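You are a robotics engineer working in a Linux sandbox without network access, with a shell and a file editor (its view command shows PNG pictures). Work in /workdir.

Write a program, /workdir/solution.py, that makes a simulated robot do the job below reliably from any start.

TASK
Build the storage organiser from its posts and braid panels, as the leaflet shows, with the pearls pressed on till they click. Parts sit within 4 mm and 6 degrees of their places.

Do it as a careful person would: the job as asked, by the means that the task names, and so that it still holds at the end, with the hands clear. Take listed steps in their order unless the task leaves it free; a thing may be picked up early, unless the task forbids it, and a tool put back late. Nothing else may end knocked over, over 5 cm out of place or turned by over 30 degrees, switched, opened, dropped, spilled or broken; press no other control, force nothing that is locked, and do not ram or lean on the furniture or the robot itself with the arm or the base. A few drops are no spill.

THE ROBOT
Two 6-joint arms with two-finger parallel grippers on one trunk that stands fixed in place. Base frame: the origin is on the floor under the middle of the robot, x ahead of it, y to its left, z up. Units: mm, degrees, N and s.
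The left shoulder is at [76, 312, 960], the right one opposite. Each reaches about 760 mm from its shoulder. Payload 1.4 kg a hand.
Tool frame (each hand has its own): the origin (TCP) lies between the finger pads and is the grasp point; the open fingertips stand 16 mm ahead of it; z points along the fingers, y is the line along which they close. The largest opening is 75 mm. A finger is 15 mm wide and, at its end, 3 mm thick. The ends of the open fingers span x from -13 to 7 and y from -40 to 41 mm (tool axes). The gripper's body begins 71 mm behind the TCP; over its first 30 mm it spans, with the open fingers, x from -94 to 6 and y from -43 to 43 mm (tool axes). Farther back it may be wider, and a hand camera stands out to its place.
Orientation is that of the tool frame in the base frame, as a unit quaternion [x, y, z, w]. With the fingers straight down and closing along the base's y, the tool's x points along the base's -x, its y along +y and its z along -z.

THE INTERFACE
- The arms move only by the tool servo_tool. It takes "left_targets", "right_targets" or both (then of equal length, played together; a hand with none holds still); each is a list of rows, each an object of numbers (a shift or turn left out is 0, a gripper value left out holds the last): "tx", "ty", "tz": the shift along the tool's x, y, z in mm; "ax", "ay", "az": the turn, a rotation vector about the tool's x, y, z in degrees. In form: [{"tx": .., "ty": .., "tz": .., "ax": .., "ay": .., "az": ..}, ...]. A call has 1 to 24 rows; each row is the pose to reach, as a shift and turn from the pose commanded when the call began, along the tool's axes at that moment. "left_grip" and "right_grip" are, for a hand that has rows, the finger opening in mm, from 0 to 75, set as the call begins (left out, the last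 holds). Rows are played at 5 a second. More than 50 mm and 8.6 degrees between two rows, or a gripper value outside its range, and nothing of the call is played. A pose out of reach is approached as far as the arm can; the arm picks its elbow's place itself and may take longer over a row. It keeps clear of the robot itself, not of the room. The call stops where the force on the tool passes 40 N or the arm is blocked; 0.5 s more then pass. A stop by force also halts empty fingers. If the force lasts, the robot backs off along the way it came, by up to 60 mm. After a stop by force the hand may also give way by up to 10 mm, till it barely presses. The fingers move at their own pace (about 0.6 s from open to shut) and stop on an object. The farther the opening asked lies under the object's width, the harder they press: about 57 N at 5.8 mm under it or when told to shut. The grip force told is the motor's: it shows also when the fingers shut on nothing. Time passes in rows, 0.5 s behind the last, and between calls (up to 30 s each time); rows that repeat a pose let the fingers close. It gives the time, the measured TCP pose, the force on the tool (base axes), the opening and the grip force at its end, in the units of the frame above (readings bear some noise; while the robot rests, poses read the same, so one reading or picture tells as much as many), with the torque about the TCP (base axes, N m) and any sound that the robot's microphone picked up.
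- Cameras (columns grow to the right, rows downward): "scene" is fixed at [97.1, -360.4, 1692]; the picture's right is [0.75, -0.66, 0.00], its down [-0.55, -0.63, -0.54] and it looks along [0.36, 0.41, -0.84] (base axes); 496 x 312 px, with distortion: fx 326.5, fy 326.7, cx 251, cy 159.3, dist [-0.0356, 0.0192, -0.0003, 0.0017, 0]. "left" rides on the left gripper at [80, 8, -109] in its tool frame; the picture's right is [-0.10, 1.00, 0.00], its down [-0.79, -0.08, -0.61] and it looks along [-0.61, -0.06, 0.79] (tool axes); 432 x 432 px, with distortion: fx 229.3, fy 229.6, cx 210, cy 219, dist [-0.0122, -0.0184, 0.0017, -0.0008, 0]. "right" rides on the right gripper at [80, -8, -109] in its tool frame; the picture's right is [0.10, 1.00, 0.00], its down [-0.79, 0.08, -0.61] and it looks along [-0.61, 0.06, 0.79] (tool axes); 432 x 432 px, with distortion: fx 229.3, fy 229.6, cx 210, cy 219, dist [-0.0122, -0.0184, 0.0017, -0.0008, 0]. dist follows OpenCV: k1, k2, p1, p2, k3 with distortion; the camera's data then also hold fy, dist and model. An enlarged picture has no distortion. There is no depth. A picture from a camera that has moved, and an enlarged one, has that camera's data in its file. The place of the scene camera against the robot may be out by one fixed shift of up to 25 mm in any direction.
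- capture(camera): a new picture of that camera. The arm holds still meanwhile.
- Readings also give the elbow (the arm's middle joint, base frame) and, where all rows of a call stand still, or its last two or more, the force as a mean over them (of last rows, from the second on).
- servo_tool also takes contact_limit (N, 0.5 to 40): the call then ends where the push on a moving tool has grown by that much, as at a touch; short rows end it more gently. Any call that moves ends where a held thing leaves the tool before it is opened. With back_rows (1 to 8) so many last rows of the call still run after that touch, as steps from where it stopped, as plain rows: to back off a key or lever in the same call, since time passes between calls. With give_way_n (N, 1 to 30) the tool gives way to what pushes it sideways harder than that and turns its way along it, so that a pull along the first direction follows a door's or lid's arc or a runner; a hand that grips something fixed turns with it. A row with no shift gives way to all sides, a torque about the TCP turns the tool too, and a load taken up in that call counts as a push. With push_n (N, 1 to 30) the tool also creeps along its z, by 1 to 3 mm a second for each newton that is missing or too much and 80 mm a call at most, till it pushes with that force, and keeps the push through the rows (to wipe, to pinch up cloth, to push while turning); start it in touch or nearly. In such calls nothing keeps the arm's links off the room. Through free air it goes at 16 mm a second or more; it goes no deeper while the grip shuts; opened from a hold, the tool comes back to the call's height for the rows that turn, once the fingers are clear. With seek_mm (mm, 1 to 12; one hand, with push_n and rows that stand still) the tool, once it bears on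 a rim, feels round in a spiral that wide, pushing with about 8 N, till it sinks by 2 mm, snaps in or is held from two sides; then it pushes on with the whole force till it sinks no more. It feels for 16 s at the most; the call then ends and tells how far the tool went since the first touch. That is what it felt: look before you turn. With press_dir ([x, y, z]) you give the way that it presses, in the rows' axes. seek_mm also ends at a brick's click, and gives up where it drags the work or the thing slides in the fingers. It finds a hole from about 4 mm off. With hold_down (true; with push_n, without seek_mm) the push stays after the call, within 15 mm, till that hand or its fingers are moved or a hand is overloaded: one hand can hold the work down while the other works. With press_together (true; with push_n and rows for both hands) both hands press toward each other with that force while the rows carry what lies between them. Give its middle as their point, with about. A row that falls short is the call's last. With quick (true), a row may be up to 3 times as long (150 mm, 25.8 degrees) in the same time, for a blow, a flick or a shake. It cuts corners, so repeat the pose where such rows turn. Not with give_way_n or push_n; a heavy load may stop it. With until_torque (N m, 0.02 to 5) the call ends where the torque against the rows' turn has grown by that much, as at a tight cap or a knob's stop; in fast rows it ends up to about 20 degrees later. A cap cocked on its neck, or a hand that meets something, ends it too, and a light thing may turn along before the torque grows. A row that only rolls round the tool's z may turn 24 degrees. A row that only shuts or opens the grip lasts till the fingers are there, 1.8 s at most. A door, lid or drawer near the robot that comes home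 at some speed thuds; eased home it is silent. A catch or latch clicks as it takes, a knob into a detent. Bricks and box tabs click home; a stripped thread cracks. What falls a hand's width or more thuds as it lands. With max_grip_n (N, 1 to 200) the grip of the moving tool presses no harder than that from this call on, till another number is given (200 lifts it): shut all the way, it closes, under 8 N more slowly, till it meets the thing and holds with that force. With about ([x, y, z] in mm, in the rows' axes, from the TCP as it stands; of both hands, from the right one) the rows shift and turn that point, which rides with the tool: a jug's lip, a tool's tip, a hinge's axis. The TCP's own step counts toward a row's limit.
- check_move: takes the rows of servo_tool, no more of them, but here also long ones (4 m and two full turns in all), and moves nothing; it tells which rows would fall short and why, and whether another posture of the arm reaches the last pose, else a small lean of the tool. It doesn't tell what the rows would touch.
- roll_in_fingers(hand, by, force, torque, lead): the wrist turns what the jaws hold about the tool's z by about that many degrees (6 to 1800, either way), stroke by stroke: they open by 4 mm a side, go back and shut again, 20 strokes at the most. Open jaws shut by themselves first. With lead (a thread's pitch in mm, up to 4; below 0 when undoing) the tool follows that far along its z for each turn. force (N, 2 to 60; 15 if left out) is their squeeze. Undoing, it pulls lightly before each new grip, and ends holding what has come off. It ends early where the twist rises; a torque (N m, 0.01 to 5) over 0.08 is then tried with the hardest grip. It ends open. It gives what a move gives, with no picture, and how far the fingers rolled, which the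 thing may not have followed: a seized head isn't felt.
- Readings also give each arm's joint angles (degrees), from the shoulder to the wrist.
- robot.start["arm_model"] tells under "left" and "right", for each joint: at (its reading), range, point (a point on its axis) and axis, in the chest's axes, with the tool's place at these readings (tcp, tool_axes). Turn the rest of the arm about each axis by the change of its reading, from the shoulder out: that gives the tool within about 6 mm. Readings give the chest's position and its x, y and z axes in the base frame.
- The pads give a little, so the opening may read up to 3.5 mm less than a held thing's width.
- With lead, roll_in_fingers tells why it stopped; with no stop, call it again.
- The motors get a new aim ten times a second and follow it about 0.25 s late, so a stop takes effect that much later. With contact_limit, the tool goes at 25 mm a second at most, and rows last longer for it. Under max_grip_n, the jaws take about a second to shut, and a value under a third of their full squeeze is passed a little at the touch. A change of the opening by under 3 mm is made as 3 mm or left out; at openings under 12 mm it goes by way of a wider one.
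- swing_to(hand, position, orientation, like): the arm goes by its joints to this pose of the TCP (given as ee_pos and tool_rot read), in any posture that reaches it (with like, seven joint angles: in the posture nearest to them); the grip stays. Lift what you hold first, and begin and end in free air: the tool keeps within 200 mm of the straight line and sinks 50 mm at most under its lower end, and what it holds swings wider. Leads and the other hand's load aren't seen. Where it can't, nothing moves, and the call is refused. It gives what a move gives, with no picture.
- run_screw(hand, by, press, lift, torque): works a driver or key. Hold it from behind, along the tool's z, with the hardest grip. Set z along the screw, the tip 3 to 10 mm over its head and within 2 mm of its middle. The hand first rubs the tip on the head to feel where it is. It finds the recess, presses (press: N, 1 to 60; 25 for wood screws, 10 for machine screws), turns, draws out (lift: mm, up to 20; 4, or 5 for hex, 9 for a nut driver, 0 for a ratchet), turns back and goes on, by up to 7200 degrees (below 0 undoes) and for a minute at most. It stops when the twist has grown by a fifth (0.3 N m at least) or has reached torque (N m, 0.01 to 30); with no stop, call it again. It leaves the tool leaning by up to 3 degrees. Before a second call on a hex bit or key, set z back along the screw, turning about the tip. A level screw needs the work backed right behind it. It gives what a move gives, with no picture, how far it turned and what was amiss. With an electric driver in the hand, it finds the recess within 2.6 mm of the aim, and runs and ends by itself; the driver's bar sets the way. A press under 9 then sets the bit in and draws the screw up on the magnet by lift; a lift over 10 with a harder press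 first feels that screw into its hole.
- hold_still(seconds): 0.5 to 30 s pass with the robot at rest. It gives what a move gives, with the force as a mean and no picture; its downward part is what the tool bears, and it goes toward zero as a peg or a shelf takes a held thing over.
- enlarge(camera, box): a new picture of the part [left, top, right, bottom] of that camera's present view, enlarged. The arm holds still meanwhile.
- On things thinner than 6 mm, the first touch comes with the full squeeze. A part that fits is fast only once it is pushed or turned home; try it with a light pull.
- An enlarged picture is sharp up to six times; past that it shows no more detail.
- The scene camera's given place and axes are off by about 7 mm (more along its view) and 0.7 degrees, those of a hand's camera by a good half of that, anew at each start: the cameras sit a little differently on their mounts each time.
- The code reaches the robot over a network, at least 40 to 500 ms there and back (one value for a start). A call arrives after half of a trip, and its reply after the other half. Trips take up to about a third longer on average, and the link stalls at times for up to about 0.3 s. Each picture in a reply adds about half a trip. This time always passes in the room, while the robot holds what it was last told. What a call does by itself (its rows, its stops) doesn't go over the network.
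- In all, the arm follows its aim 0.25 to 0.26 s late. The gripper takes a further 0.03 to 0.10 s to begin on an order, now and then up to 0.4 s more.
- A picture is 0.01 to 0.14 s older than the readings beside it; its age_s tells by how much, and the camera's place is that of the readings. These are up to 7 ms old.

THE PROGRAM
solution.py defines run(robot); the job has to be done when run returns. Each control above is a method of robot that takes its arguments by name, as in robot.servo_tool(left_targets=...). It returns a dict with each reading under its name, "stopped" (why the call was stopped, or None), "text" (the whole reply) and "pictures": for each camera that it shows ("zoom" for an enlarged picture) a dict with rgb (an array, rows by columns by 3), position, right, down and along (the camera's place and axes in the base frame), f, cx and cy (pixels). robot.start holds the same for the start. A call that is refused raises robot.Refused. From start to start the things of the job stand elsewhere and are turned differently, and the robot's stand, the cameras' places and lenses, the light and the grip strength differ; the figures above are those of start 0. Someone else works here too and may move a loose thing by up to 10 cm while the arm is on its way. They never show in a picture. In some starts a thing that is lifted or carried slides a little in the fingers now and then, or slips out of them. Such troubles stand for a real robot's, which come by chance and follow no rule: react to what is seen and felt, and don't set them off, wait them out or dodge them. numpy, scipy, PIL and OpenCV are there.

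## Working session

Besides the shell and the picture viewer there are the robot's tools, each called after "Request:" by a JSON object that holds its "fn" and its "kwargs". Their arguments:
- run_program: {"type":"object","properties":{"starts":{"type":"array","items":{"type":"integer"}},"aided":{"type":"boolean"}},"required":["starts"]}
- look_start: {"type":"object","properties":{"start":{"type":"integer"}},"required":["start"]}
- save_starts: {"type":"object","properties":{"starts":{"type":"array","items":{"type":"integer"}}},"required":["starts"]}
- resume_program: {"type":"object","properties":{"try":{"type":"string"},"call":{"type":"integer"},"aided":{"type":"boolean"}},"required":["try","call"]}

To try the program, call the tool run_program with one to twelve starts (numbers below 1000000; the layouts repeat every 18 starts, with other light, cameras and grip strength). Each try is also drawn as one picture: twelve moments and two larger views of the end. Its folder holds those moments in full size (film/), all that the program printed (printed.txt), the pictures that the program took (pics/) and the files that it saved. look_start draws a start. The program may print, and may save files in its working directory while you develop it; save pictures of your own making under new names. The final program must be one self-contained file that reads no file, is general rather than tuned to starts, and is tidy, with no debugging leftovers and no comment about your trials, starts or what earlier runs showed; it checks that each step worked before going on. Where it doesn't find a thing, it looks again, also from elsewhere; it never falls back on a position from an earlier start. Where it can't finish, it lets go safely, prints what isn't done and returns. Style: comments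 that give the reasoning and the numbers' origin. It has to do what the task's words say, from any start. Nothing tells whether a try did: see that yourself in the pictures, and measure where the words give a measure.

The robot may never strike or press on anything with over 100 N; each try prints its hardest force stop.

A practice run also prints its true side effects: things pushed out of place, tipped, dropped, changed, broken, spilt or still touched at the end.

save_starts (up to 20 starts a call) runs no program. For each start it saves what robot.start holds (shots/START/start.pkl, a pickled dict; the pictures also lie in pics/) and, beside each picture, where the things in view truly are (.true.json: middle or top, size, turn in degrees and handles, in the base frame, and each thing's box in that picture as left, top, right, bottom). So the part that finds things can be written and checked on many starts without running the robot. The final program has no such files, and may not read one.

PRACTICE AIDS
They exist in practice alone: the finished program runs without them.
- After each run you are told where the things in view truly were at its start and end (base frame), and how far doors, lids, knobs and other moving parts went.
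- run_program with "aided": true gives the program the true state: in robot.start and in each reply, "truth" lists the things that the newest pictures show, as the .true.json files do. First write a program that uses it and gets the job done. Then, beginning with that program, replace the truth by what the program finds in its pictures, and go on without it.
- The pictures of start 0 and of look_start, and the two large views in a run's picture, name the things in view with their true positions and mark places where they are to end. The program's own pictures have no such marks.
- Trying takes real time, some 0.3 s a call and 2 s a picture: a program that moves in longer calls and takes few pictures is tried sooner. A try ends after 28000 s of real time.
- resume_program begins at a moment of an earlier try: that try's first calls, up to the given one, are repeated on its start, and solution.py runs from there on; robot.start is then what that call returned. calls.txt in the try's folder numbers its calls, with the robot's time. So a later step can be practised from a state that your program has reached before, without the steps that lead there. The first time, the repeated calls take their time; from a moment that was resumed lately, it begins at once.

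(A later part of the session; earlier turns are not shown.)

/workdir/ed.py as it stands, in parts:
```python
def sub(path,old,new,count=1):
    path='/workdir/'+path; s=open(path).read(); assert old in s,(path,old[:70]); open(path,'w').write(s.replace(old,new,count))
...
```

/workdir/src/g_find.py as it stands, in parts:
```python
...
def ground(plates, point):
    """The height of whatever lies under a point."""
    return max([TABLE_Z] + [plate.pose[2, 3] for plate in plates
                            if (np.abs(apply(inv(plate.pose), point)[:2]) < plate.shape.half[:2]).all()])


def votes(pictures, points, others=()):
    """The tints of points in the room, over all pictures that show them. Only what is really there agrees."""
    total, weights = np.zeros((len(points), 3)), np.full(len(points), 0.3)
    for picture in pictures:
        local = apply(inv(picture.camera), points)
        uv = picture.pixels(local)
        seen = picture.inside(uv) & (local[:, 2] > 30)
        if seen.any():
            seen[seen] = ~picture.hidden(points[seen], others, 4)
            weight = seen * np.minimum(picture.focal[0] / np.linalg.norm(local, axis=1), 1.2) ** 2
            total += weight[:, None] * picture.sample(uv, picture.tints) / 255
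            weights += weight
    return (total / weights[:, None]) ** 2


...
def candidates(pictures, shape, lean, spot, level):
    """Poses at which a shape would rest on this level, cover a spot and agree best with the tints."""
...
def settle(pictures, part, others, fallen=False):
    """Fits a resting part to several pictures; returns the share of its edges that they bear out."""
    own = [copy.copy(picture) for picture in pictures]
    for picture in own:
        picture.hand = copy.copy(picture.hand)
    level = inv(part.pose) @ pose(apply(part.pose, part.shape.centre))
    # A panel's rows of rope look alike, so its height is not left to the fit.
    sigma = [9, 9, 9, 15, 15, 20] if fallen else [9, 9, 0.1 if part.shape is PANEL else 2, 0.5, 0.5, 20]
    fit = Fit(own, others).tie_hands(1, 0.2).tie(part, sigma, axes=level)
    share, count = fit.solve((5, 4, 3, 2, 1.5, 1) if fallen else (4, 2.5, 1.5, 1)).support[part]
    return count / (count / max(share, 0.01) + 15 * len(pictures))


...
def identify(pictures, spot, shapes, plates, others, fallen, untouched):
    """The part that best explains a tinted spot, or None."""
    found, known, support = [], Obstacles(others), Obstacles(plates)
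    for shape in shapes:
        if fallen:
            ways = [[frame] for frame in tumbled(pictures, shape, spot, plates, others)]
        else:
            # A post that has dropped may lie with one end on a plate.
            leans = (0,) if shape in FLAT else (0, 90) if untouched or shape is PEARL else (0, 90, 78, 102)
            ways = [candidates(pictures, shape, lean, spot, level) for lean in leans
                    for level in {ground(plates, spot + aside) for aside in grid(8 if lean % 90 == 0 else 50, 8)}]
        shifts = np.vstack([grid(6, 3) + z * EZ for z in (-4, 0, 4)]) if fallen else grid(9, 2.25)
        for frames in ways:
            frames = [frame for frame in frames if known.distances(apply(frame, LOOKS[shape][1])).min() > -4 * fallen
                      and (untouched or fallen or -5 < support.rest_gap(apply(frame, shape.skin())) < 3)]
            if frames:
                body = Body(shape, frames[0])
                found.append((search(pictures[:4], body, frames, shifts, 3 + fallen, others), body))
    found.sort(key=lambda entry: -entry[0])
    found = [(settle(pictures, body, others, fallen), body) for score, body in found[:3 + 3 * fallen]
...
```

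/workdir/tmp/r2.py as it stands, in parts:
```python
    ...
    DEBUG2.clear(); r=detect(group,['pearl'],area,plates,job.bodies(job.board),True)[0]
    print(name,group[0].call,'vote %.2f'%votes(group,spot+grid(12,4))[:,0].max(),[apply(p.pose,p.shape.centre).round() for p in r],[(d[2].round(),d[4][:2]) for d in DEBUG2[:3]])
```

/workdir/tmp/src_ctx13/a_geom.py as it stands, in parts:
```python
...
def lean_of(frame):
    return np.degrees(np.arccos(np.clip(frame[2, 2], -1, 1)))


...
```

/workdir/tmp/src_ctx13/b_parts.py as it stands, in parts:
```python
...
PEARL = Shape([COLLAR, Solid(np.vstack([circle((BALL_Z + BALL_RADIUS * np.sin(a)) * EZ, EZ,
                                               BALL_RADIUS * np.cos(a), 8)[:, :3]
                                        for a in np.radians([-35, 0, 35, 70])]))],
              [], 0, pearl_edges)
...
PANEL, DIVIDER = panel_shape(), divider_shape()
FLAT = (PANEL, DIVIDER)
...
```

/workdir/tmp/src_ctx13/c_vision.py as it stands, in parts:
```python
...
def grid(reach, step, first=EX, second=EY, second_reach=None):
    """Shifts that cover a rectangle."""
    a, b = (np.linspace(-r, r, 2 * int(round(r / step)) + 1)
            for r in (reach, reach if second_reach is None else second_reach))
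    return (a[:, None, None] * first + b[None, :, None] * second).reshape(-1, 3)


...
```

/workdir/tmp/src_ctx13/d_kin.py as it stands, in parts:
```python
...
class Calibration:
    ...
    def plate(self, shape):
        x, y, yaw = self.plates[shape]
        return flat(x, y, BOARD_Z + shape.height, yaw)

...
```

View /workdir/tmp/m.png

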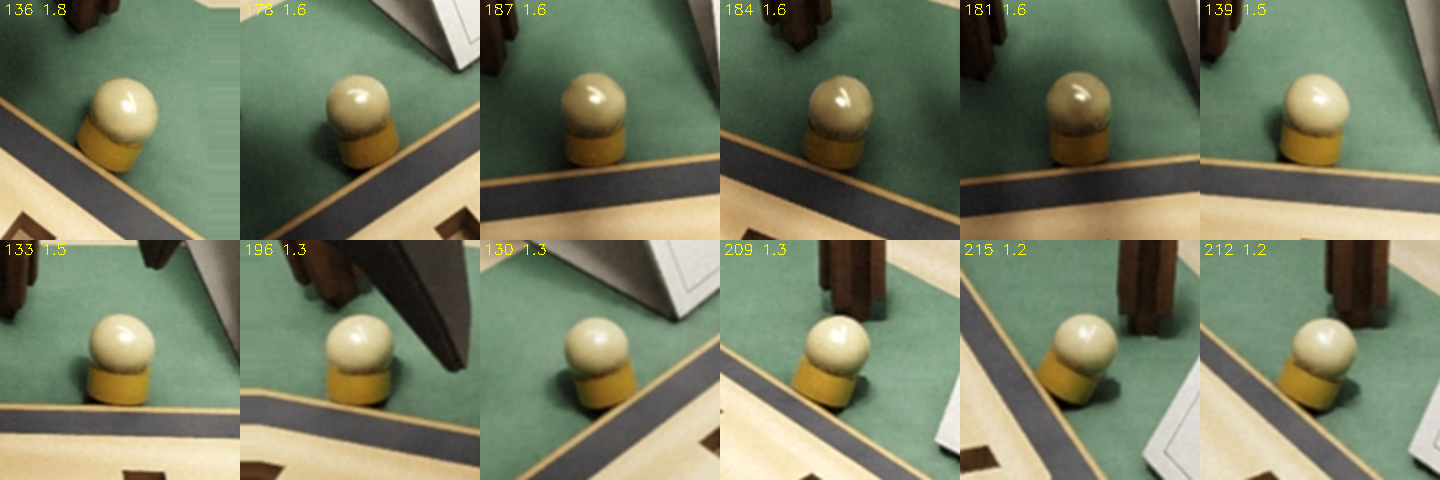

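```bash
cd /workdir; sed -n '/^def grasps/,/^def [a-z_]*(/p' src/f_plan.py; python3 - <<'E'
from ed import *
sub(G,'''            # A post that has dropped may lie with one end on a plate.
            leans = (0,) if shape in FLAT else (0, 90) if untouched or shape is PEARL else (0, 90, 78, 102)
            ways = [candidates(pictures, shape, lean, spot, level) for lean in leans
                    for level in {ground(plates, spot + aside) for aside in grid(8 if lean % 90 == 0 else 50, 8)}]
''','''            # A post that has dropped may lie with one end on a plate, and a pearl may be propped on a plate's edge.
            leans = (0,) if shape in FLAT else (0, 90) if untouched or shape is PEARL else (0, 90, 78, 102)
            ways = [candidates(pictures, shape, lean, spot, level) for lean in leans
                    for level in levels(plates, spot, 8 if lean % 90 == 0 else 50)]
            if shape is PEARL and len(near := levels(plates, spot, 24)) > 1:
                ways += [candidates(pictures, shape, lean, spot, min(near)) for lean in (25, 45)]
''')
sub(G,'''def votes(''','''def levels(plates, point, reach):
    """The heights of the ground within reach of a point."""
    return {ground(plates, point + aside) for aside in grid(reach, 8)}


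def votes(''')
sub(G,'''    sigma = [9, 9, 9, 15, 15, 20] if fallen else [9, 9, 0.1 if part.shape is PANEL else 2, 0.5, 0.5, 20]
''','''    sigma = [9, 9, 9, 15, 15, 20] if fallen else [9, 9, 0.1 if part.shape is PANEL else 2, 0.5, 0.5, 20]
    if part.shape is PEARL and 10 < lean_of(part.pose) < 70:
        sigma[3:5] = 6, 6
''')
E
sed -i 's/\[apply(p.pose,p.shape.centre).round() for p in r\]/[(apply(p.pose,p.shape.centre).round(),p.pose[:3,2],int(lean_of(p.pose))) for p in r]/; s/d\[4\]\[:2\]) for d in DEBUG2\[:3\]/d[4][:3]) for d in DEBUG2[:1]/; s/^print(\[p.call.*//' tmp/r2.py; timeout 200 python3 tmp/r2.py 2>&1 | cut -c1-500
```

```text
def grasps(part):
    """The ways to take a part, the plainest first."""
    frame, upright = part.pose, is_upright(part)
    along = np.degrees(np.arctan2(frame[1, 2], frame[0, 2]))

    def from_above(z, yaw, width, cost):
        # Under a lying part's axis, 8 mm leave the fingertips 3 mm over the ground.
        return frame, flat(*apply(frame, z * EZ), yaw), width, 0 if upright else 8, cost

    tilts, skews, sides = range(-10 if upright else -35, 56 if upright else 46, 5), (0,), (0,)
    if part.shape in FLAT:
        holds = list(face_holds(frame, part.shape, (0,) if part.stand else range(4)))
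        holds += [] if part.stand else edge_holds(frame, part.shape)
        if part.shape is DIVIDER:
            # Across its handle it can be taken by a hand that leans toward its face, and so from farther off.
            holds += [(frame, frame @ flat(0, 0, HANDLE_Z, yaw), HANDLE_WIDTH, 0, 12) for yaw in (0, 180)]
        tilts, skews, sides = range(-31, 54, 7), (0, 8, 16, 24), (0, 7, -7)
    elif part.shape is PEARL and upright:
        holds = [from_above(21, yaw, 23, 0) for yaw in range(0, 360, 20)]
    elif part.shape is PEARL:
        holds = [from_above(16, along + k, 23, 0) for k in (0, 180)] + [from_above(15, along + k, 30, 12) for k in (90, -90)]
        skews = (0, 15)
    elif upright:
        holds = [from_above(z, yaw_of(frame) + k, 22, (z - 46) / 2) for k in (0, 90, 180, 270) for z in (46, 55)]
        skews = (0, 12, 24)
    else:
        holds = [from_above(z, along + k, 22, 0) for k in (0, 180) for z in (50, 33)]
        skews = (0, 12, 24, 34)
    ways = [(*hold, tilt, skew, side, cost + 1.5 * abs(skew) + 4 * abs(side) + abs(tilt - 18) / 3)
            for (*hold, cost), tilt in itertools.product(holds, tilts) if (hold[1][2, :3] @ tool_axes(0, tilt))[2] < -0.35
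            for skew, side in itertools.product({sign * skew for skew in skews for sign in (1, -1)}, sides)]
    for way in sorted(ways, key=lambda way: way[-1]):
        grasp = Grasp(*way)
        # Between two edges there is little room to come in askew, and the divider's slot none for a finger's back.
        if not (part.shape in FLAT and grasp.width > 6 and grasp.skew > 8 * (grasp.width < HANDLE_WIDTH)
                or grasp.width == 10 and way[4] < -10):
            yield grasp


def reach_cost(arm, tools, least=0.5):
[array([501.,  48., 765.]), array([536., 298., 762.]), array([459.,  49., 749.])]
900
survey 5 vote 0.87 [(array([630., 298., 760.]), array([ 0.47, -0.07,  0.88]), 28)] [(array([619., 297., 757.]), [(0.64, 'pearl', 0, 0.0, array([630., 298., 760.])), (0.63, 'pearl', 0, 0.0, array([629., 298., 760.])), (0.47, 'pearl', 0, 0.0, array([627., 298., 764.]))])]
look0 92 vote 0.00 [] []
look1 104 vote 0.25 [] [(array([667., 349., 757.]), [(0.43, 'pearl', 1, 0.24, array([680., 341., 750.]))])]
look2 117 vote 0.29 [(array([625., 296., 760.]), array([ 0.53, -0.03,  0.85]), 32)] [(array([615., 293., 757.]), [(0.62, 'pearl', 0, 0.0, array([625., 296., 760.])), (0.35, 'pearl', 0, 0.24, array([612., 287., 759.])), (0.36, 'pearl', 1, 0.03, array([621., 292., 750.]))])]
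look3 129 vote 0.93 [(array([631., 298., 759.]), array([ 0.48, -0.07,  0.87]), 29)] [(array([619., 301., 757.]), [(0.66, 'pearl', 0, 0.0, array([631., 298., 759.])), (0.65, 'pearl', 0, 0.0, array([630., 299., 760.]))])]
```

```bash
cd /workdir; grep -n "def is_upright\|def ways\|def pearl_goals\|def standing_goals\|def lean_of\|def move_for\|def choose\|is_upright\|lean_of" src/*.py; cat tmp/r2.py
```

```text
src/a_geom.py:72:def lean_of(frame):
src/f_plan.py:15:        self.outside = np.array([0.4 if b.shape is PEARL and not is_upright(b) else 1 for b in bodies])
src/f_plan.py:95:def is_upright(part):
src/f_plan.py:96:    return lean_of(part.pose) < 30
src/f_plan.py:140:    frame, upright = part.pose, is_upright(part)
src/f_plan.py:192:def choose_goal(arm, grasp, goals, obstacles, limit=np.inf):
src/g_find.py:269:    if part.shape is PEARL and 10 < lean_of(part.pose) < 70:
src/g_find.py:386:            DEBUG2.append((tint, fallen, spot, part, [(round(float(a), 2), KINDS[b.shape][0][:5], int(lean_of(b.pose) > 45), round(float(c), 2), apply(b.pose, b.shape.centre).round()) for a, b, c in DEBUG]))  #D
src/h_job.py:170:        self.trace("found", None, [], [(p.kind, apply(p.pose, p.shape.centre).round().tolist(), int(lean_of(p.pose))) for p in parts], self.missing())
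src/h_job.py:259:                if part.shape in (LIGHT_POST, DARK_POST) and not is_upright(part) and end_for_end([picture], part, others):
src/h_job.py:273:        swivel = 0 if part.shape is PEARL and is_upright(part) else turn_of(part.pose[:3, :3] @ planned[:3, :3].T)[2]
src/h_job.py:658:    def pearl_goals(self, places):
src/h_job.py:722:    def standing_goals(self, arm, part):
src/h_job.py:743:        relay = part.moves and lean_of(start) < 30 and np.linalg.norm((middle - arm.shoulder)[:2]) < 460
src/h_job.py:751:            if lean_of(rest) > 30:
src/h_job.py:836:    def ways(self, arm, part, places):
src/h_job.py:845:        elif places and lean_of(part.home) < 30:
src/h_job.py:850:        yield self.handy_goals(arm, part), self.set_down, 60 * (part.shape is PEARL or lean_of(part.home) < 30)
src/h_job.py:852:    def move_for(self, part, places):
src/h_job.py:868:    def choose(self, parts, places):
src/h_job.py:876:            return -distance - 300 * (is_upright(part) == (part.shape is PEARL))
src/h_job.py:891:        self.trace("PLAN", None, [], part.kind, apply(part.pose, part.shape.centre).round(), int(lean_of(part.pose)), arm.name, finish.__name__, "cost %d tilt %d skew %d" % (move[0], lean_of(grasp.tool @ pose(rot=turn((180, 0, 0)))), grasp.skew), getattr(grasp.goal[0], "frame", grasp.goal[0])[:2, 3].round(), grasp.width)
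src/h_job.py:907:        pearls = [part for part in self.loose if part.shape is PEARL and not is_upright(part) and part.moves < 3
src/h_job.py:930:                                       or [part for part in parts if is_upright(part)] or parts, [anchor]))
import sys,time; sys.path.insert(0,'/workdir')
from lib import *
run='045_start88'; job=restore(run+'/replay.pkl'); PIC=pics(run); spot=np.array([632.,298,757])
P=[]
for c,f in PIC.items():
    d=json.load(open(f[:-4]+'.json')); side=1 if ('left' in f or ('zoom' in f and side==1)) else -1
    p=load(f,side,job.calibration); p.call=c; P.append(p)
pickle.dump([(p.call,p.side) for p in P],open('tmp/sides88.pkl','wb'))
vis=[p for p in P if p.inside(p.project(spot[None]),12).all() and not p.hidden(spot[None],job.bodies(job.board)).any()]
vis.sort(key=lambda p:-p.scale(spot)); tiles=[]
for p in vis[:12]:
    u,v=p.project(spot[None])[0]; r=p.scale(spot)*45
    t=cv2.getRectSubPix(p.rgb,(int(2*r),int(2*r)),(float(u),float(v))); t=cv2.resize(t,(240,240),interpolation=cv2.INTER_CUBIC)[::-1,::-1,::-1].copy()
    cv2.putText(t,'%d %.1f'%(p.call,p.scale(spot)),(3,14),0,.5,(0,255,255)); tiles.append(t)
cv2.imwrite('tmp/m.png',np.vstack([np.hstack(tiles[:6]),np.hstack(tiles[6:12])]))

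plates=[b for b in job.bodies() if b.shape in (BOARD,BASE,BLOCK)]; print([b.pose[:3,3].round() for b in plates])
area=job.table(); area=area[np.abs(area-(spot[0],spot[1],749)).max(1)<60]; print(len(area))
for name,group in [('survey',[p for p in P if p.call<=90])]+[('look%d'%k,[p for p in P if p.call>90][k*8:k*8+8]) for k in range(4)]:
    DEBUG2.clear(); r=detect(group,['pearl'],area,plates,job.bodies(job.board),True)[0]
    print(name,group[0].call,'vote %.2f'%votes(group,spot+grid(12,4))[:,0].max(),[(apply(p.pose,p.shape.centre).round(),p.pose[:3,2],int(lean_of(p.pose))) for p in r],[(d[2].round(),d[4][:3]) for d in DEBUG2[:1]])
```

```bash
cd /workdir; sed -n 90,190p src/f_plan.py; sed -n 655,760p src/h_job.py; sed -n 830,925p src/h_job.py; sed -n 255,280p src/g_find.py
```

```text
        if margin >= 0:
            break
    return best[1]


def is_upright(part):
    return lean_of(part.pose) < 30


def is_fallen(part):
    return part.shape in FLAT and not part.stand


class Grasp:
    """A way to take a part: the tool's pose, and the part's pose in the tool's frame once it is held.

    hold is a pose at the point to take: the hand comes from its z and closes along its y. Where the
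    ground is near, sink tells how far the fingertips pass that point. A part turns to suit the
    fingers, so where the reach is short they may come in askew.
    """

    def __init__(self, frame, hold, width, sink, tilt, skew, side, cost):
        if sink:
            hold = hold @ pose((12 * np.cos(np.radians(tilt)) + 8 * np.sin(np.radians(abs(tilt))) - sink) * EZ)
        self.tool, square_on = (backed(hold @ pose(rot=axes), 4 * bool(sink))
                                for axes in (tool_axes(skew, tilt, side), tool_axes(0, tilt)))
        self.held, self.width, self.cost = inv(square_on) @ frame, width, cost
        self.skew = abs(skew) + 2 * abs(side)
        self.opening = self.goal = self.goal_tool = None


def face_holds(frame, shape, quarters):
    """Holds of a flat part by its faces, from the edges that lie so many quarter turns from its top."""
    for quarter, yaw, y, depth in itertools.product(quarters, (90, -90), (0, -12, 12, -22, 22), (14, 7)):
        edge = frame @ pose(shape.centre, turn((90 * quarter, 0, 0)))
        # A panel is the same upside down.
        yield (edge @ pose(-shape.centre) if shape is PANEL and quarter == 2 else frame,
               edge @ flat(0, y, shape.half[2 - quarter % 2] - depth, yaw), 6, 0, abs(y) / 4 + 14 - depth)


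def edge_holds(frame, shape):
    """Holds from a face: a panel by its top and foot, the divider by the bar over its slot or across its handle."""
    holds = ([(y, PANEL_HEIGHT / 2, 90, PANEL_HEIGHT) for y in (0, -22, 22)] if shape is PANEL else
             [(y, DIVIDER_HEIGHT - 5, 90, 10) for y in (0, -8, 8)] + [(0, HANDLE_Z, 0, HANDLE_WIDTH)])
    for face, (y, z, yaw, width), half_turn, sink in itertools.product((90, -90), holds, (0, 180), (9, PANEL_THICK + 1.5)):
        yield frame, frame @ pose((0, y, z), turn((0, face, 0))) @ flat(0, 0, 0, yaw + half_turn), width, sink, 19 - sink


def grasps(part):
    """The ways to take a part, the plainest first."""
    frame, upright = part.pose, is_upright(part)
    along = np.degrees(np.arctan2(frame[1, 2], frame[0, 2]))

    def from_above(z, yaw, width, cost):
        # Under a lying part's axis, 8 mm leave the fingertips 3 mm over the ground.
        return frame, flat(*apply(frame, z * EZ), yaw), width, 0 if upright else 8, cost

    tilts, skews, sides = range(-10 if upright else -35, 56 if upright else 46, 5), (0,), (0,)
    if part.shape in FLAT:
        holds = list(face_holds(frame, part.shape, (0,) if part.stand else range(4)))
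        holds += [] if part.stand else edge_holds(frame, part.shape)
        if part.shape is DIVIDER:
            # Across its handle it can be taken by a hand that leans toward its face, and so from farther off.
            holds += [(frame, frame @ flat(0, 0, HANDLE_Z, yaw), HANDLE_WIDTH, 0, 12) for yaw in (0, 180)]
        tilts, skews, sides = range(-31, 54, 7), (0, 8, 16, 24), (0, 7, -7)
    elif part.shape is PEARL and upright:
        holds = [from_above(21, yaw, 23, 0) for yaw in range(0, 360, 20)]
    elif part.shape is PEARL:
        holds = [from_above(16, along + k, 23, 0) for k in (0, 180)] + [from_above(15, along + k, 30, 12) for k in (90, -90)]
        skews = (0, 15)
    elif upright:
        holds = [from_above(z, yaw_of(frame) + k, 22, (z - 46) / 2) for k in (0, 90, 180, 270) for z in (46, 55)]
        skews = (0, 12, 24)
    else:
        holds = [from_above(z, along + k, 22, 0) for k in (0, 180) for z in (50, 33)]
        skews = (0, 12, 24, 34)
    ways = [(*hold, tilt, skew, side, cost + 1.5 * abs(skew) + 4 * abs(side) + abs(tilt - 18) / 3)
            for (*hold, cost), tilt in itertools.product(holds, tilts) if (hold[1][2, :3] @ tool_axes(0, tilt))[2] < -0.35
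            for skew, side in itertools.product({sign * skew for skew in skews for sign in (1, -1)}, sides)]
    for way in sorted(ways, key=lambda way: way[-1]):
        grasp = Grasp(*way)
        # Between two edges there is little room to come in askew, and the divider's slot none for a finger's back.
        if not (part.shape in FLAT and grasp.width > 6 and grasp.skew > 8 * (grasp.width < HANDLE_WIDTH)
                or grasp.width == 10 and way[4] < -10):
            yield grasp


def reach_cost(arm, tools, least=0.5):
    """Points for nearing the arm's limits, and for each time that a step has failed at the first pose."""
    room = np.inf
    for tool in tools:
        room = min(room, arm.room(tool))
        if room < least:
            return np.inf
    failures = sum(np.abs(six_of(inv(failed) @ tools[0])).max() < 16 for failed in arm.failed_at)
    return 2 * max(0, 9 - room) + 5 * max(0, least + 3 - room) + 35 * failures


def gap_cost(gap):
    return np.inf if gap < -3 else 4 * max(0, 8 - gap) + 8 * max(0, 1 - gap)


    # ---- pearls

    def pearl_goals(self, places):
        def goals(grasp):
            # A steep hand would have to press with its soft wrist.
            if -grasp.held[2, 2] > np.cos(np.radians(38)):
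                for place, yaw in itertools.product(places, range(0, 360, 30)):
                    tool = self.base.pose @ place.frame @ flat(0, 0, 0, yaw) @ inv(grasp.held)
                    lever = tool[:2, :3] @ WRIST
                    yield (place, yaw), [tool, shifted(tool, 30 * EZ)], np.hypot(*lever) / 10 + 3 * places.index(place)
        return goals

    def press_pearl(self, arm, place, yaw):
        """The socket finds the stud from about 2.5 mm off, and clicks on under 10 to 20 N."""
        post = self.post_near(apply(self.base.pose, place.frame[:3, 3]))

        def seat(height):
            return apply(post.pose, (POST_HEIGHT + height) * EZ)

        def tool(height):
            return flat(*seat(height), yaw_of(self.base.pose) + yaw) @ inv(arm.grasp)

        def height():
            return apply(inv(post.pose) @ arm.pose, arm.grasp[:3, 3])[2] - POST_HEIGHT

        self.go(arm, tool(25))
        self.inspect(arm, seat(10), 200, 8)
        arm.heard = ""
        for attempt in range(6):
            if attempt == 1:
                self.watch(arm, seat(10), 30)
                self.inspect(arm, seat(15), 160, 8, watched=True)
            arm.poise(tool(STUD_HEIGHT), [arm.grasp[:3, 3]], 5, 1.5)
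            self.inspect(arm, seat(10), 90, 2.5, watched=attempt > 0)
            if np.abs(arm.misses(tool(STUD_HEIGHT), [arm.grasp[:3, 3]])[0, :2]).max() > 0.9:
                arm.poise(tool(STUD_HEIGHT), [arm.grasp[:3, 3]], 5, 0.9)
            self.trace("pearl over", None, [], arm.misses(tool(STUD_HEIGHT), [arm.grasp[:3, 3]])[0], height())
            arm.play([arm.command + arm.dip(seat(0), height() - 4.5)] * 3)
            arm.line(tool(0), 2, rest=1)
            self.trace("pearl down", None, [], height(), arm.force)
            for force in (9, 15, 21, 28, 36) if height() < 4 else ():
                # The wrist is led by a little less, as its friction helps it hold.
                arm.play([arm.joints_at(tool(0)) + arm.bias(seat(0), -force * EZ) * (1, 1, 1, 0.8, 0.8, 0.8)] * 4)
                self.trace("press", None, [], force, height(), arm.force, arm.heard)
                if "snap" in arm.heard:
                    arm.play([arm.joints_at(tool(0))] * 3)
                    arm.relax()
                    return self.fitted(arm, place, yaw)
            arm.line(tool(22), 5)
        raise Trouble("the pearl does not click on")

    # ---- setting parts aside

    def free_spots(self, arm, part):
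        """A few places on the board with room round them, at a handy distance from an arm's shoulder, and their costs."""
        spots = apply(self.board.pose, grid(135, 15, second_reach=405))
        room = Obstacles(self.bodies(part, self.board) + self.way()).distances(spots + 5 * EZ)
        cost = (np.abs(np.hypot(*(spots[:, :2] - arm.shoulder[:2]).T) - 380) / 10
                + np.maximum(75 - room, 0) / 2 + np.maximum(320 - spots[:, 0], 0) / 4)
        cost[room < 27] = np.inf
        chosen = []
        while len(chosen) < 7 and cost.min() < np.inf:
            chosen.append((spots[cost.argmin()], cost.min()))
            cost[np.linalg.norm(spots - chosen[-1][0], axis=1) < 55] = np.inf
        return chosen

    def standing_goals(self, arm, part):
        """A pearl rights itself from a lean of 30 degrees; up to 14 are used."""
        spots = self.free_spots(arm, part)

        def goals(grasp):
            closing = grasp.held[1, :3]
            for lean in (0, 7, -7, 14, -14):
                frame = pose(COLLAR_RADIUS * np.sin(np.radians(abs(lean))) * EZ, turn(lean * closing))
                if abs(closing[2]) < 0.2 and (frame @ inv(grasp.held))[2, 2] < -0.55:
                    for (spot, cost), yaw in itertools.product(spots, range(0, 360, 30)):
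                        rest = flat(*spot, yaw)
                        tool = rest @ frame @ inv(grasp.held)
                        yield (rest @ frame, rest), [tool, backed(tool, 35)], cost + abs(lean)
        return goals

    def handy_goals(self, arm, part):
        """The part rests as it did, but nearer. If it lies, then so that a hand that leans back can take it."""
        obstacles, middle, rests = Obstacles(self.bodies(part)), apply(part.home, part.shape.centre), []
        things = Obstacles(self.bodies(part, self.board) + self.way())
        start = shifted(part.home, (np.abs(part.home[2, :3]) @ part.shape.half) * EZ - middle)
        # If it has been put in a handy spot already, then it is its place that this arm cannot reach.
        relay = part.moves and lean_of(start) < 30 and np.linalg.norm((middle - arm.shoulder)[:2]) < 460
        spots = self.free_spots(self.other(arm) if relay else arm, part)
        for (spot, cost), yaw in itertools.product(spots, range(0, 360, 20)):
            rest = flat(*spot, yaw) @ start
            body = apply(rest, part.shape.skin())
            overhangs = (np.abs(apply(inv(self.board.pose), body))[:, :2] > BOARD.half[:2]).any()
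            if overhangs or things.distances(body).min() < 10:
                continue
            if lean_of(rest) > 30:
                tool = pose(apply(rest, 0.65 * part.shape.height * EZ),
                            tool_axes(np.degrees(np.arctan2(rest[1, 2], rest[0, 2])), -35))
                tools = [backed(tool, distance) for distance in (6, APPROACH)]
                cost += reach_cost(arm, tools) + gap_cost(obstacles.hand_gap(arm, tools, 40))
            if cost < np.inf:
                rests.append((rest, cost))

        def goals(grasp):
            for rest, cost in rests:
            self.slide_to, self.aim = None, (arm, arm.pose)
            self.inspect(arm, post.pose[:3, 3], 260, 20)
        self.slide_to = None

    # ---- what to do next

    def ways(self, arm, part, places):
        """What can be done with a part, the most direct first: the goals, the last step and a cost."""
        places = [place for place in places if place.kind == part.kind]
        if part.shape in FLAT:
            yield self.panel_goals(places), self.insert_panel, 0
            yield self.passing_goals(arm, part.shape, places), self.hand_over, 90
            return
        if part.shape is not PEARL:
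            yield self.post_goals(places), self.insert_post, 0
        elif places and lean_of(part.home) < 30:
            yield self.pearl_goals(places), self.press_pearl, 0
        else:
            yield self.standing_goals(arm, part), self.set_down, 0
        # Other parts go first, as that may make room, but a lying post needs the base still bare.
        yield self.handy_goals(arm, part), self.set_down, 60 * (part.shape is PEARL or lean_of(part.home) < 30)

    def move_for(self, part, places):
        """The most direct way on for a part that is not too chancy, as cost, arm, grasp and last step."""
        arms = sorted(self.arms, key=lambda arm: np.linalg.norm(part.pose[:3, 3] - arm.shoulder))
        arms = [arm for arm in arms if np.linalg.norm(part.pose[:2, 3] - arm.shoulder[:2]) < REACH]
        best, part.home = (np.inf,), part.pose
        for options in zip(*(self.ways(arm, part, places) for arm in arms)):
            for arm, (goals, finish, extra) in zip(arms, options):
                grasp = plan(arm, part, goals, Obstacles(self.bodies(part)))
                if grasp and grasp.cost + extra < best[0]:
                    best = (grasp.cost + extra, arm, grasp, finish)
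                if best[0] < (15 if part.shape in FLAT else 85) + 20 * part.moves:
                    return best
            if part.shape in FLAT and best[0] < 110:
                break
        return best

    def choose(self, parts, places):
        """The next move toward having one of the parts in one of the places: cost, arm, grasp, last step and part."""
        def urgency(part):
            distance = min(np.linalg.norm(part.pose[:3, 3] - arm.shoulder) for arm in self.arms)
            # A fallen panel may be in the way. The panels' first place is the farthest, and gets the handiest.
            # Other parts that lie or stand far off need a steep hand, for which there is more room early on.
            if part.shape in FLAT:
                return distance - 1000 * is_fallen(part)
            return -distance - 300 * (is_upright(part) == (part.shape is PEARL))

        best = (np.inf,)
        for part in sorted(parts, key=urgency):
            move = self.move_for(part, places)
            if move[0] < best[0]:
                best = (*move, part)
            if best[0] < (np.inf if is_fallen(part) else 15 if part.shape in FLAT else 62):
                break
        return best

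    def begin(self, move):
        if move[0] == np.inf or move[-1].moves > MOST_MOVES:
            raise Stuck("no grasp takes the next part on")
        arm, grasp, finish, part = move[1:]
        self.trace("PLAN", None, [], part.kind, apply(part.pose, part.shape.centre).round(), int(lean_of(part.pose)), arm.name, finish.__name__, "cost %d tilt %d skew %d" % (move[0], lean_of(grasp.tool @ pose(rot=turn((180, 0, 0)))), grasp.skew), getattr(grasp.goal[0], "frame", grasp.goal[0])[:2, 3].round(), grasp.width)
        part.moves += 1
        self.carrying = arm, grasp, finish
        self.take(arm, part, grasp)

    def open_places(self):
        """The empty places of the first step that is not complete."""
        return next(filter(None, ([place for place in step if not place.part] for step in self.steps)), [])

    def securing_move(self, places):
        """A jolt sets a lying pearl rolling, so it is stood up early: at once near the board's rim, else after the posts."""
        def at_rim(part):
            middle = apply(inv(self.board.pose) @ part.pose, PEARL.centre)
            return -5 < min(BOARD.half[:2] - middle[:2] * (-1, 1)) < 45

        early = places[0] in self.steps[0]
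        pearls = [part for part in self.loose if part.shape is PEARL and not is_upright(part) and part.moves < 3
                  and (not early or at_rim(part))]
        move = self.choose(pearls, [])
        return move if move[0] < (50 if early else 120) else None

    def step(self):
        places = self.open_places()
        if any(arm.held for arm in self.arms):
            arm, grasp, finish = self.carrying
            self.aim = arm, grasp.goal_tool
            finish(arm, *grasp.goal)
        elif self.missing():
            self.search_table()
        elif move := self.securing_move(places):
            self.begin(move)
        elif self.slide_to is not None:
            anchor = min(self.steps[0], key=lambda place: np.hypot(*place.frame[:2, 3]) + place.frame[0, 3] / 9)
            way = Obstacles(self.way())
            blocking = [part for part in self.loose if part.shape not in FLAT
    points = spot + np.outer([0, 12, 25], EZ)
    pictures = [p for p in pictures if p.inside(p.project(points), 8).any()]
    sizes = [p.scale(spot) * np.mean(p.inside(p.project(points), 8) & ~p.hidden(points, others)) for p in pictures]
    return [pictures[k] for k in np.argsort(sizes)[:-7:-1] if sizes[k] > 0]


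def settle(pictures, part, others, fallen=False):
    """Fits a resting part to several pictures; returns the share of its edges that they bear out."""
    own = [copy.copy(picture) for picture in pictures]
    for picture in own:
        picture.hand = copy.copy(picture.hand)
    level = inv(part.pose) @ pose(apply(part.pose, part.shape.centre))
    # A panel's rows of rope look alike, so its height is not left to the fit.
    sigma = [9, 9, 9, 15, 15, 20] if fallen else [9, 9, 0.1 if part.shape is PANEL else 2, 0.5, 0.5, 20]
    if part.shape is PEARL and 10 < lean_of(part.pose) < 70:
        sigma[3:5] = 6, 6
    fit = Fit(own, others).tie_hands(1, 0.2).tie(part, sigma, axes=level)
    share, count = fit.solve((5, 4, 3, 2, 1.5, 1) if fallen else (4, 2.5, 1.5, 1)).support[part]
    return count / (count / max(share, 0.01) + 15 * len(pictures))


def unlikeness(pictures, part, others):
    """What a fit loses where a part lacks its colours: the leaves, the divider's even wood, a collar's gold."""
    good, total = 0, 12
    for picture in pictures:
        eye = unit(apply(inv(part.pose), picture.camera[:3, 3]))
```

```bash
cd /workdir; grep -n "\.home" src/*.py; sed -n 245,300p src/h_job.py; grep -n "PEARL = " -A8 src/b_parts.py; cat lib.py | head -60
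```

```text
src/c_vision.py:11:        self.home = frame        # where a part rested before it was taken
src/e_arm.py:29:        self.home = pose((330, 400 * side, 995), tool_axes(0, 14))     # before its shoulder, out of the way
src/h_job.py:96:            arm.swing(arm.joints_at(arm.home))
src/h_job.py:118:            arm.swing(arm.joints_at(arm.home))
src/h_job.py:247:        if np.linalg.norm(arm.pose[:3, 3] - arm.home[:3, 3]) > 30:
src/h_job.py:248:            self.go(arm, arm.home, make_way=False)
src/h_job.py:282:            part.home = part.pose
src/h_job.py:739:        obstacles, middle, rests = Obstacles(self.bodies(part)), apply(part.home, part.shape.centre), []
src/h_job.py:741:        start = shifted(part.home, (np.abs(part.home[2, :3]) @ part.shape.half) * EZ - middle)
src/h_job.py:778:        spot = min(self.free_spots(arm, arm.held), key=lambda entry: entry[1], default=[arm.held.home[:3, 3]])[0]
src/h_job.py:845:        elif places and lean_of(part.home) < 30:
src/h_job.py:850:        yield self.handy_goals(arm, part), self.set_down, 60 * (part.shape is PEARL or lean_of(part.home) < 30)
src/h_job.py:856:        best, part.home = (np.inf,), part.pose

    def park(self, arm):
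        if np.linalg.norm(arm.pose[:3, 3] - arm.home[:3, 3]) > 30:
            self.go(arm, arm.home, make_way=False)

    def refind(self, arm, part):
        """Looks closely at a part that is about to be taken; someone may have moved it."""
        bodies = [part, part.stand] if part.stand else [part]
        before, others = [body.pose for body in bodies], self.bodies(*bodies)
        for reach in (12, 22):
            picture = arm.look(apply(part.pose, part.shape.centre), 2 * np.linalg.norm(part.shape.half) + 2 * reach + 16)
            share, count = (locate_in_stand if part.stand else locate)([picture], part, reach, others)
            self.trace("refind", [picture], bodies, share, count, six_of(inv(before[0]) @ part.pose))
            if share > 0.6 and count > 20:
                if part.shape in (LIGHT_POST, DARK_POST) and not is_upright(part) and end_for_end([picture], part, others):
                    raise Trouble("the %s lies the other way round" % part.kind)
                return
            for body, frame in zip(bodies, before):
                body.pose = frame
        raise Trouble("the %s is not where it was" % part.kind)

    def take(self, arm, part, grasp):
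        middle = part.shape.centre
        offset = grasp.tool[:3, 3] - apply(part.pose, middle)
        self.aim = arm, grasp.tool
        self.go(arm, short_of(grasp.tool), grasp.opening)
        planned = part.pose
        self.refind(arm, part)
        swivel = 0 if part.shape is PEARL and is_upright(part) else turn_of(part.pose[:3, :3] @ planned[:3, :3].T)[2]
        tool = flat(*apply(part.pose, middle), swivel) @ pose(offset, grasp.tool[:3, :3])
        arm.line(tool, 10, rest=2)
        arm.confirm(tool)
        reached = arm.pose
        arm.fingers(0, max_grip_n=8 if grasp.skew else 200)
        # The pads give by about 1 mm; fingers that come in askew bear on their edges at first.
        if -3.5 < arm.width - grasp.width + 1 < 3.5 + 0.8 * grasp.skew:
            self.loose.remove(part)
            part.home = part.pose
            arm.held, arm.grasp = part, pose((inv(reached) @ tool)[:3, 3] * (1, 0, 1)) @ grasp.held
            if grasp.skew and part.stand:
                self.ease_out(arm, reached)
                arm.fingers(0, max_grip_n=200)
            arm.line(raised(arm, reached, 25), 8)
            if grasp.skew and not part.stand:
                arm.fingers(0, max_grip_n=200)
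        self.trace("took", None, [], part.kind, arm.width, six_of(inv(tool) @ reached))
        if arm.held and arm.width < 2:
            raise Trouble("the %s slipped from the fingers" % part.kind)
        if abs(arm.width - grasp.width + 1) > 3.5:
            if arm.held:
                arm.line(reached, 8)
                arm.held = None
                self.loose.append(part)
            arm.fingers(grasp.opening)
            arm.line(backed(reached, APPROACH), 10)
            raise Trouble("the fingers did not get the %s" % part.kind)
169:PEARL = Shape([COLLAR, Solid(np.vstack([circle((BALL_Z + BALL_RADIUS * np.sin(a)) * EZ, EZ,
170-                                               BALL_RADIUS * np.cos(a), 8)[:, :3]
171-                                        for a in np.radians([-35, 0, 35, 70])]))],
172-              [], 0, pearl_edges)
173-LIGHT_POST, DARK_POST = post_shape(True), post_shape(False)
174-BASE = plate_shape((-PITCH / 2, PITCH / 2), (-PITCH, 0, PITCH), 70.5, 120.5, 16)
175-BLOCK = plate_shape((-35, 35), (-60, 0, 60), 55, 80, 13)
176-STAND = block_shape(10, 51.5, 14.5)
177-BOARD = Shape([box(-160, 160, -440, 440, TABLE_Z - BOARD_Z, 0)],
import glob as _g, pickle, json
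for _f in sorted(_g.glob('/workdir/src/[a-y]_*.py')): exec(compile(open(_f).read(),_f,'exec'))
from mont import mont
np.set_printoptions(precision=2,suppress=True,linewidth=200)
def load(path,side,cal,opening=75):
    d=json.load(open(path[:-4]+'.json')); d['rgb']=cv2.imread(path)[...,::-1].copy(); return mk(d,side,cal,opening)
def mk(d,side,cal,opening=75):
    p=Picture(d); p.side=side; p.hand=Body(hand_shape(opening),np.eye(4)); return cal.place(p)
def draw(pic,bodies,scale=1.5,gamma=0.75,others=(),pts=None):
    im=cv2.resize((255*(pic.rgb[...,::-1]/255.)**gamma).astype(np.uint8),None,fx=scale,fy=scale,interpolation=cv2.INTER_CUBIC)
    cols=[(0,255,0),(0,0,255),(255,0,255),(255,255,0),(255,0,0)]
    sets=[pic.project(apply(b.pose,pic.visible_edges(b,list(bodies)+list(others))[:,:3])) for b in bodies]+([pic.project(np.array(pts))] if pts is not None else [])
    for i,uv in enumerate(sets):
        for u,v in uv:
            if abs(u)<5000 and abs(v)<5000: cv2.circle(im,(int(round((u+.5)*scale-.5)),int(round((v+.5)*scale-.5))),1,cols[i%5],-1)
    return im[::-1,::-1].copy()
def restore(path):
    class Up(pickle.Unpickler):
        def persistent_load(s,k): return None if k=='robot' else globals()[k]
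    return Up(open('/workdir/runs/'+path,'rb')).load()
STARTS=(1,3,4,7,8,9,13,15)
def views(s): return pickle.load(open('/workdir/runs/021_start%d/views.pkl'%s,'rb'))
def truth(s):
    out={}
    for f in _g.glob('/workdir/shots/%d/**/*.true.json'%s,recursive=True):
        d=json.load(open(f))
        for t in (d if isinstance(d,list) else d.get('things',d.get('truth'))): out[json.dumps(t['centre'])]=t
    return list(out.values())
class FakeRobot:
    class Refused(Exception): pass
    def __init__(s,st): s.start=pickle.load(open('/workdir/shots/%d/start.pkl'%st,'rb'))
    def swing_to(s,**k): return s.start|{'stopped':None}
def dump(job,path):
    G={id(v):k for k,v in globals().items() if isinstance(v,(Shape,type))}
    class Pk(pickle.Pickler):
        def persistent_id(s,o): return 'robot' if o is job.robot else G.get(id(o))
    Pk(open('/workdir/runs/'+path,'wb')).dump(job)
def surveyed(s):
    job=restore('021_start%d/job.pkl'%s); V=views(s)
    return job,[mk(r,sd,job.calibration) for sd,t,r in V if t=='whole'],[mk(r,sd,job.calibration) for sd,t,r in V if t=='zoom']
Job.trace=lambda *a: None
def pics(run):
    calls=[int(l.split()[0]) for l in open('runs/%s/calls.txt'%run) if l.split()[-1] in('enlarge','capture')]
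    fs=sorted(_g.glob('runs/%s/pics/*.png'%run),key=lambda f:int(f.split('/')[-1].split('_')[0]))
    return dict(zip(calls,fs[len(fs)-len(calls):]))
```

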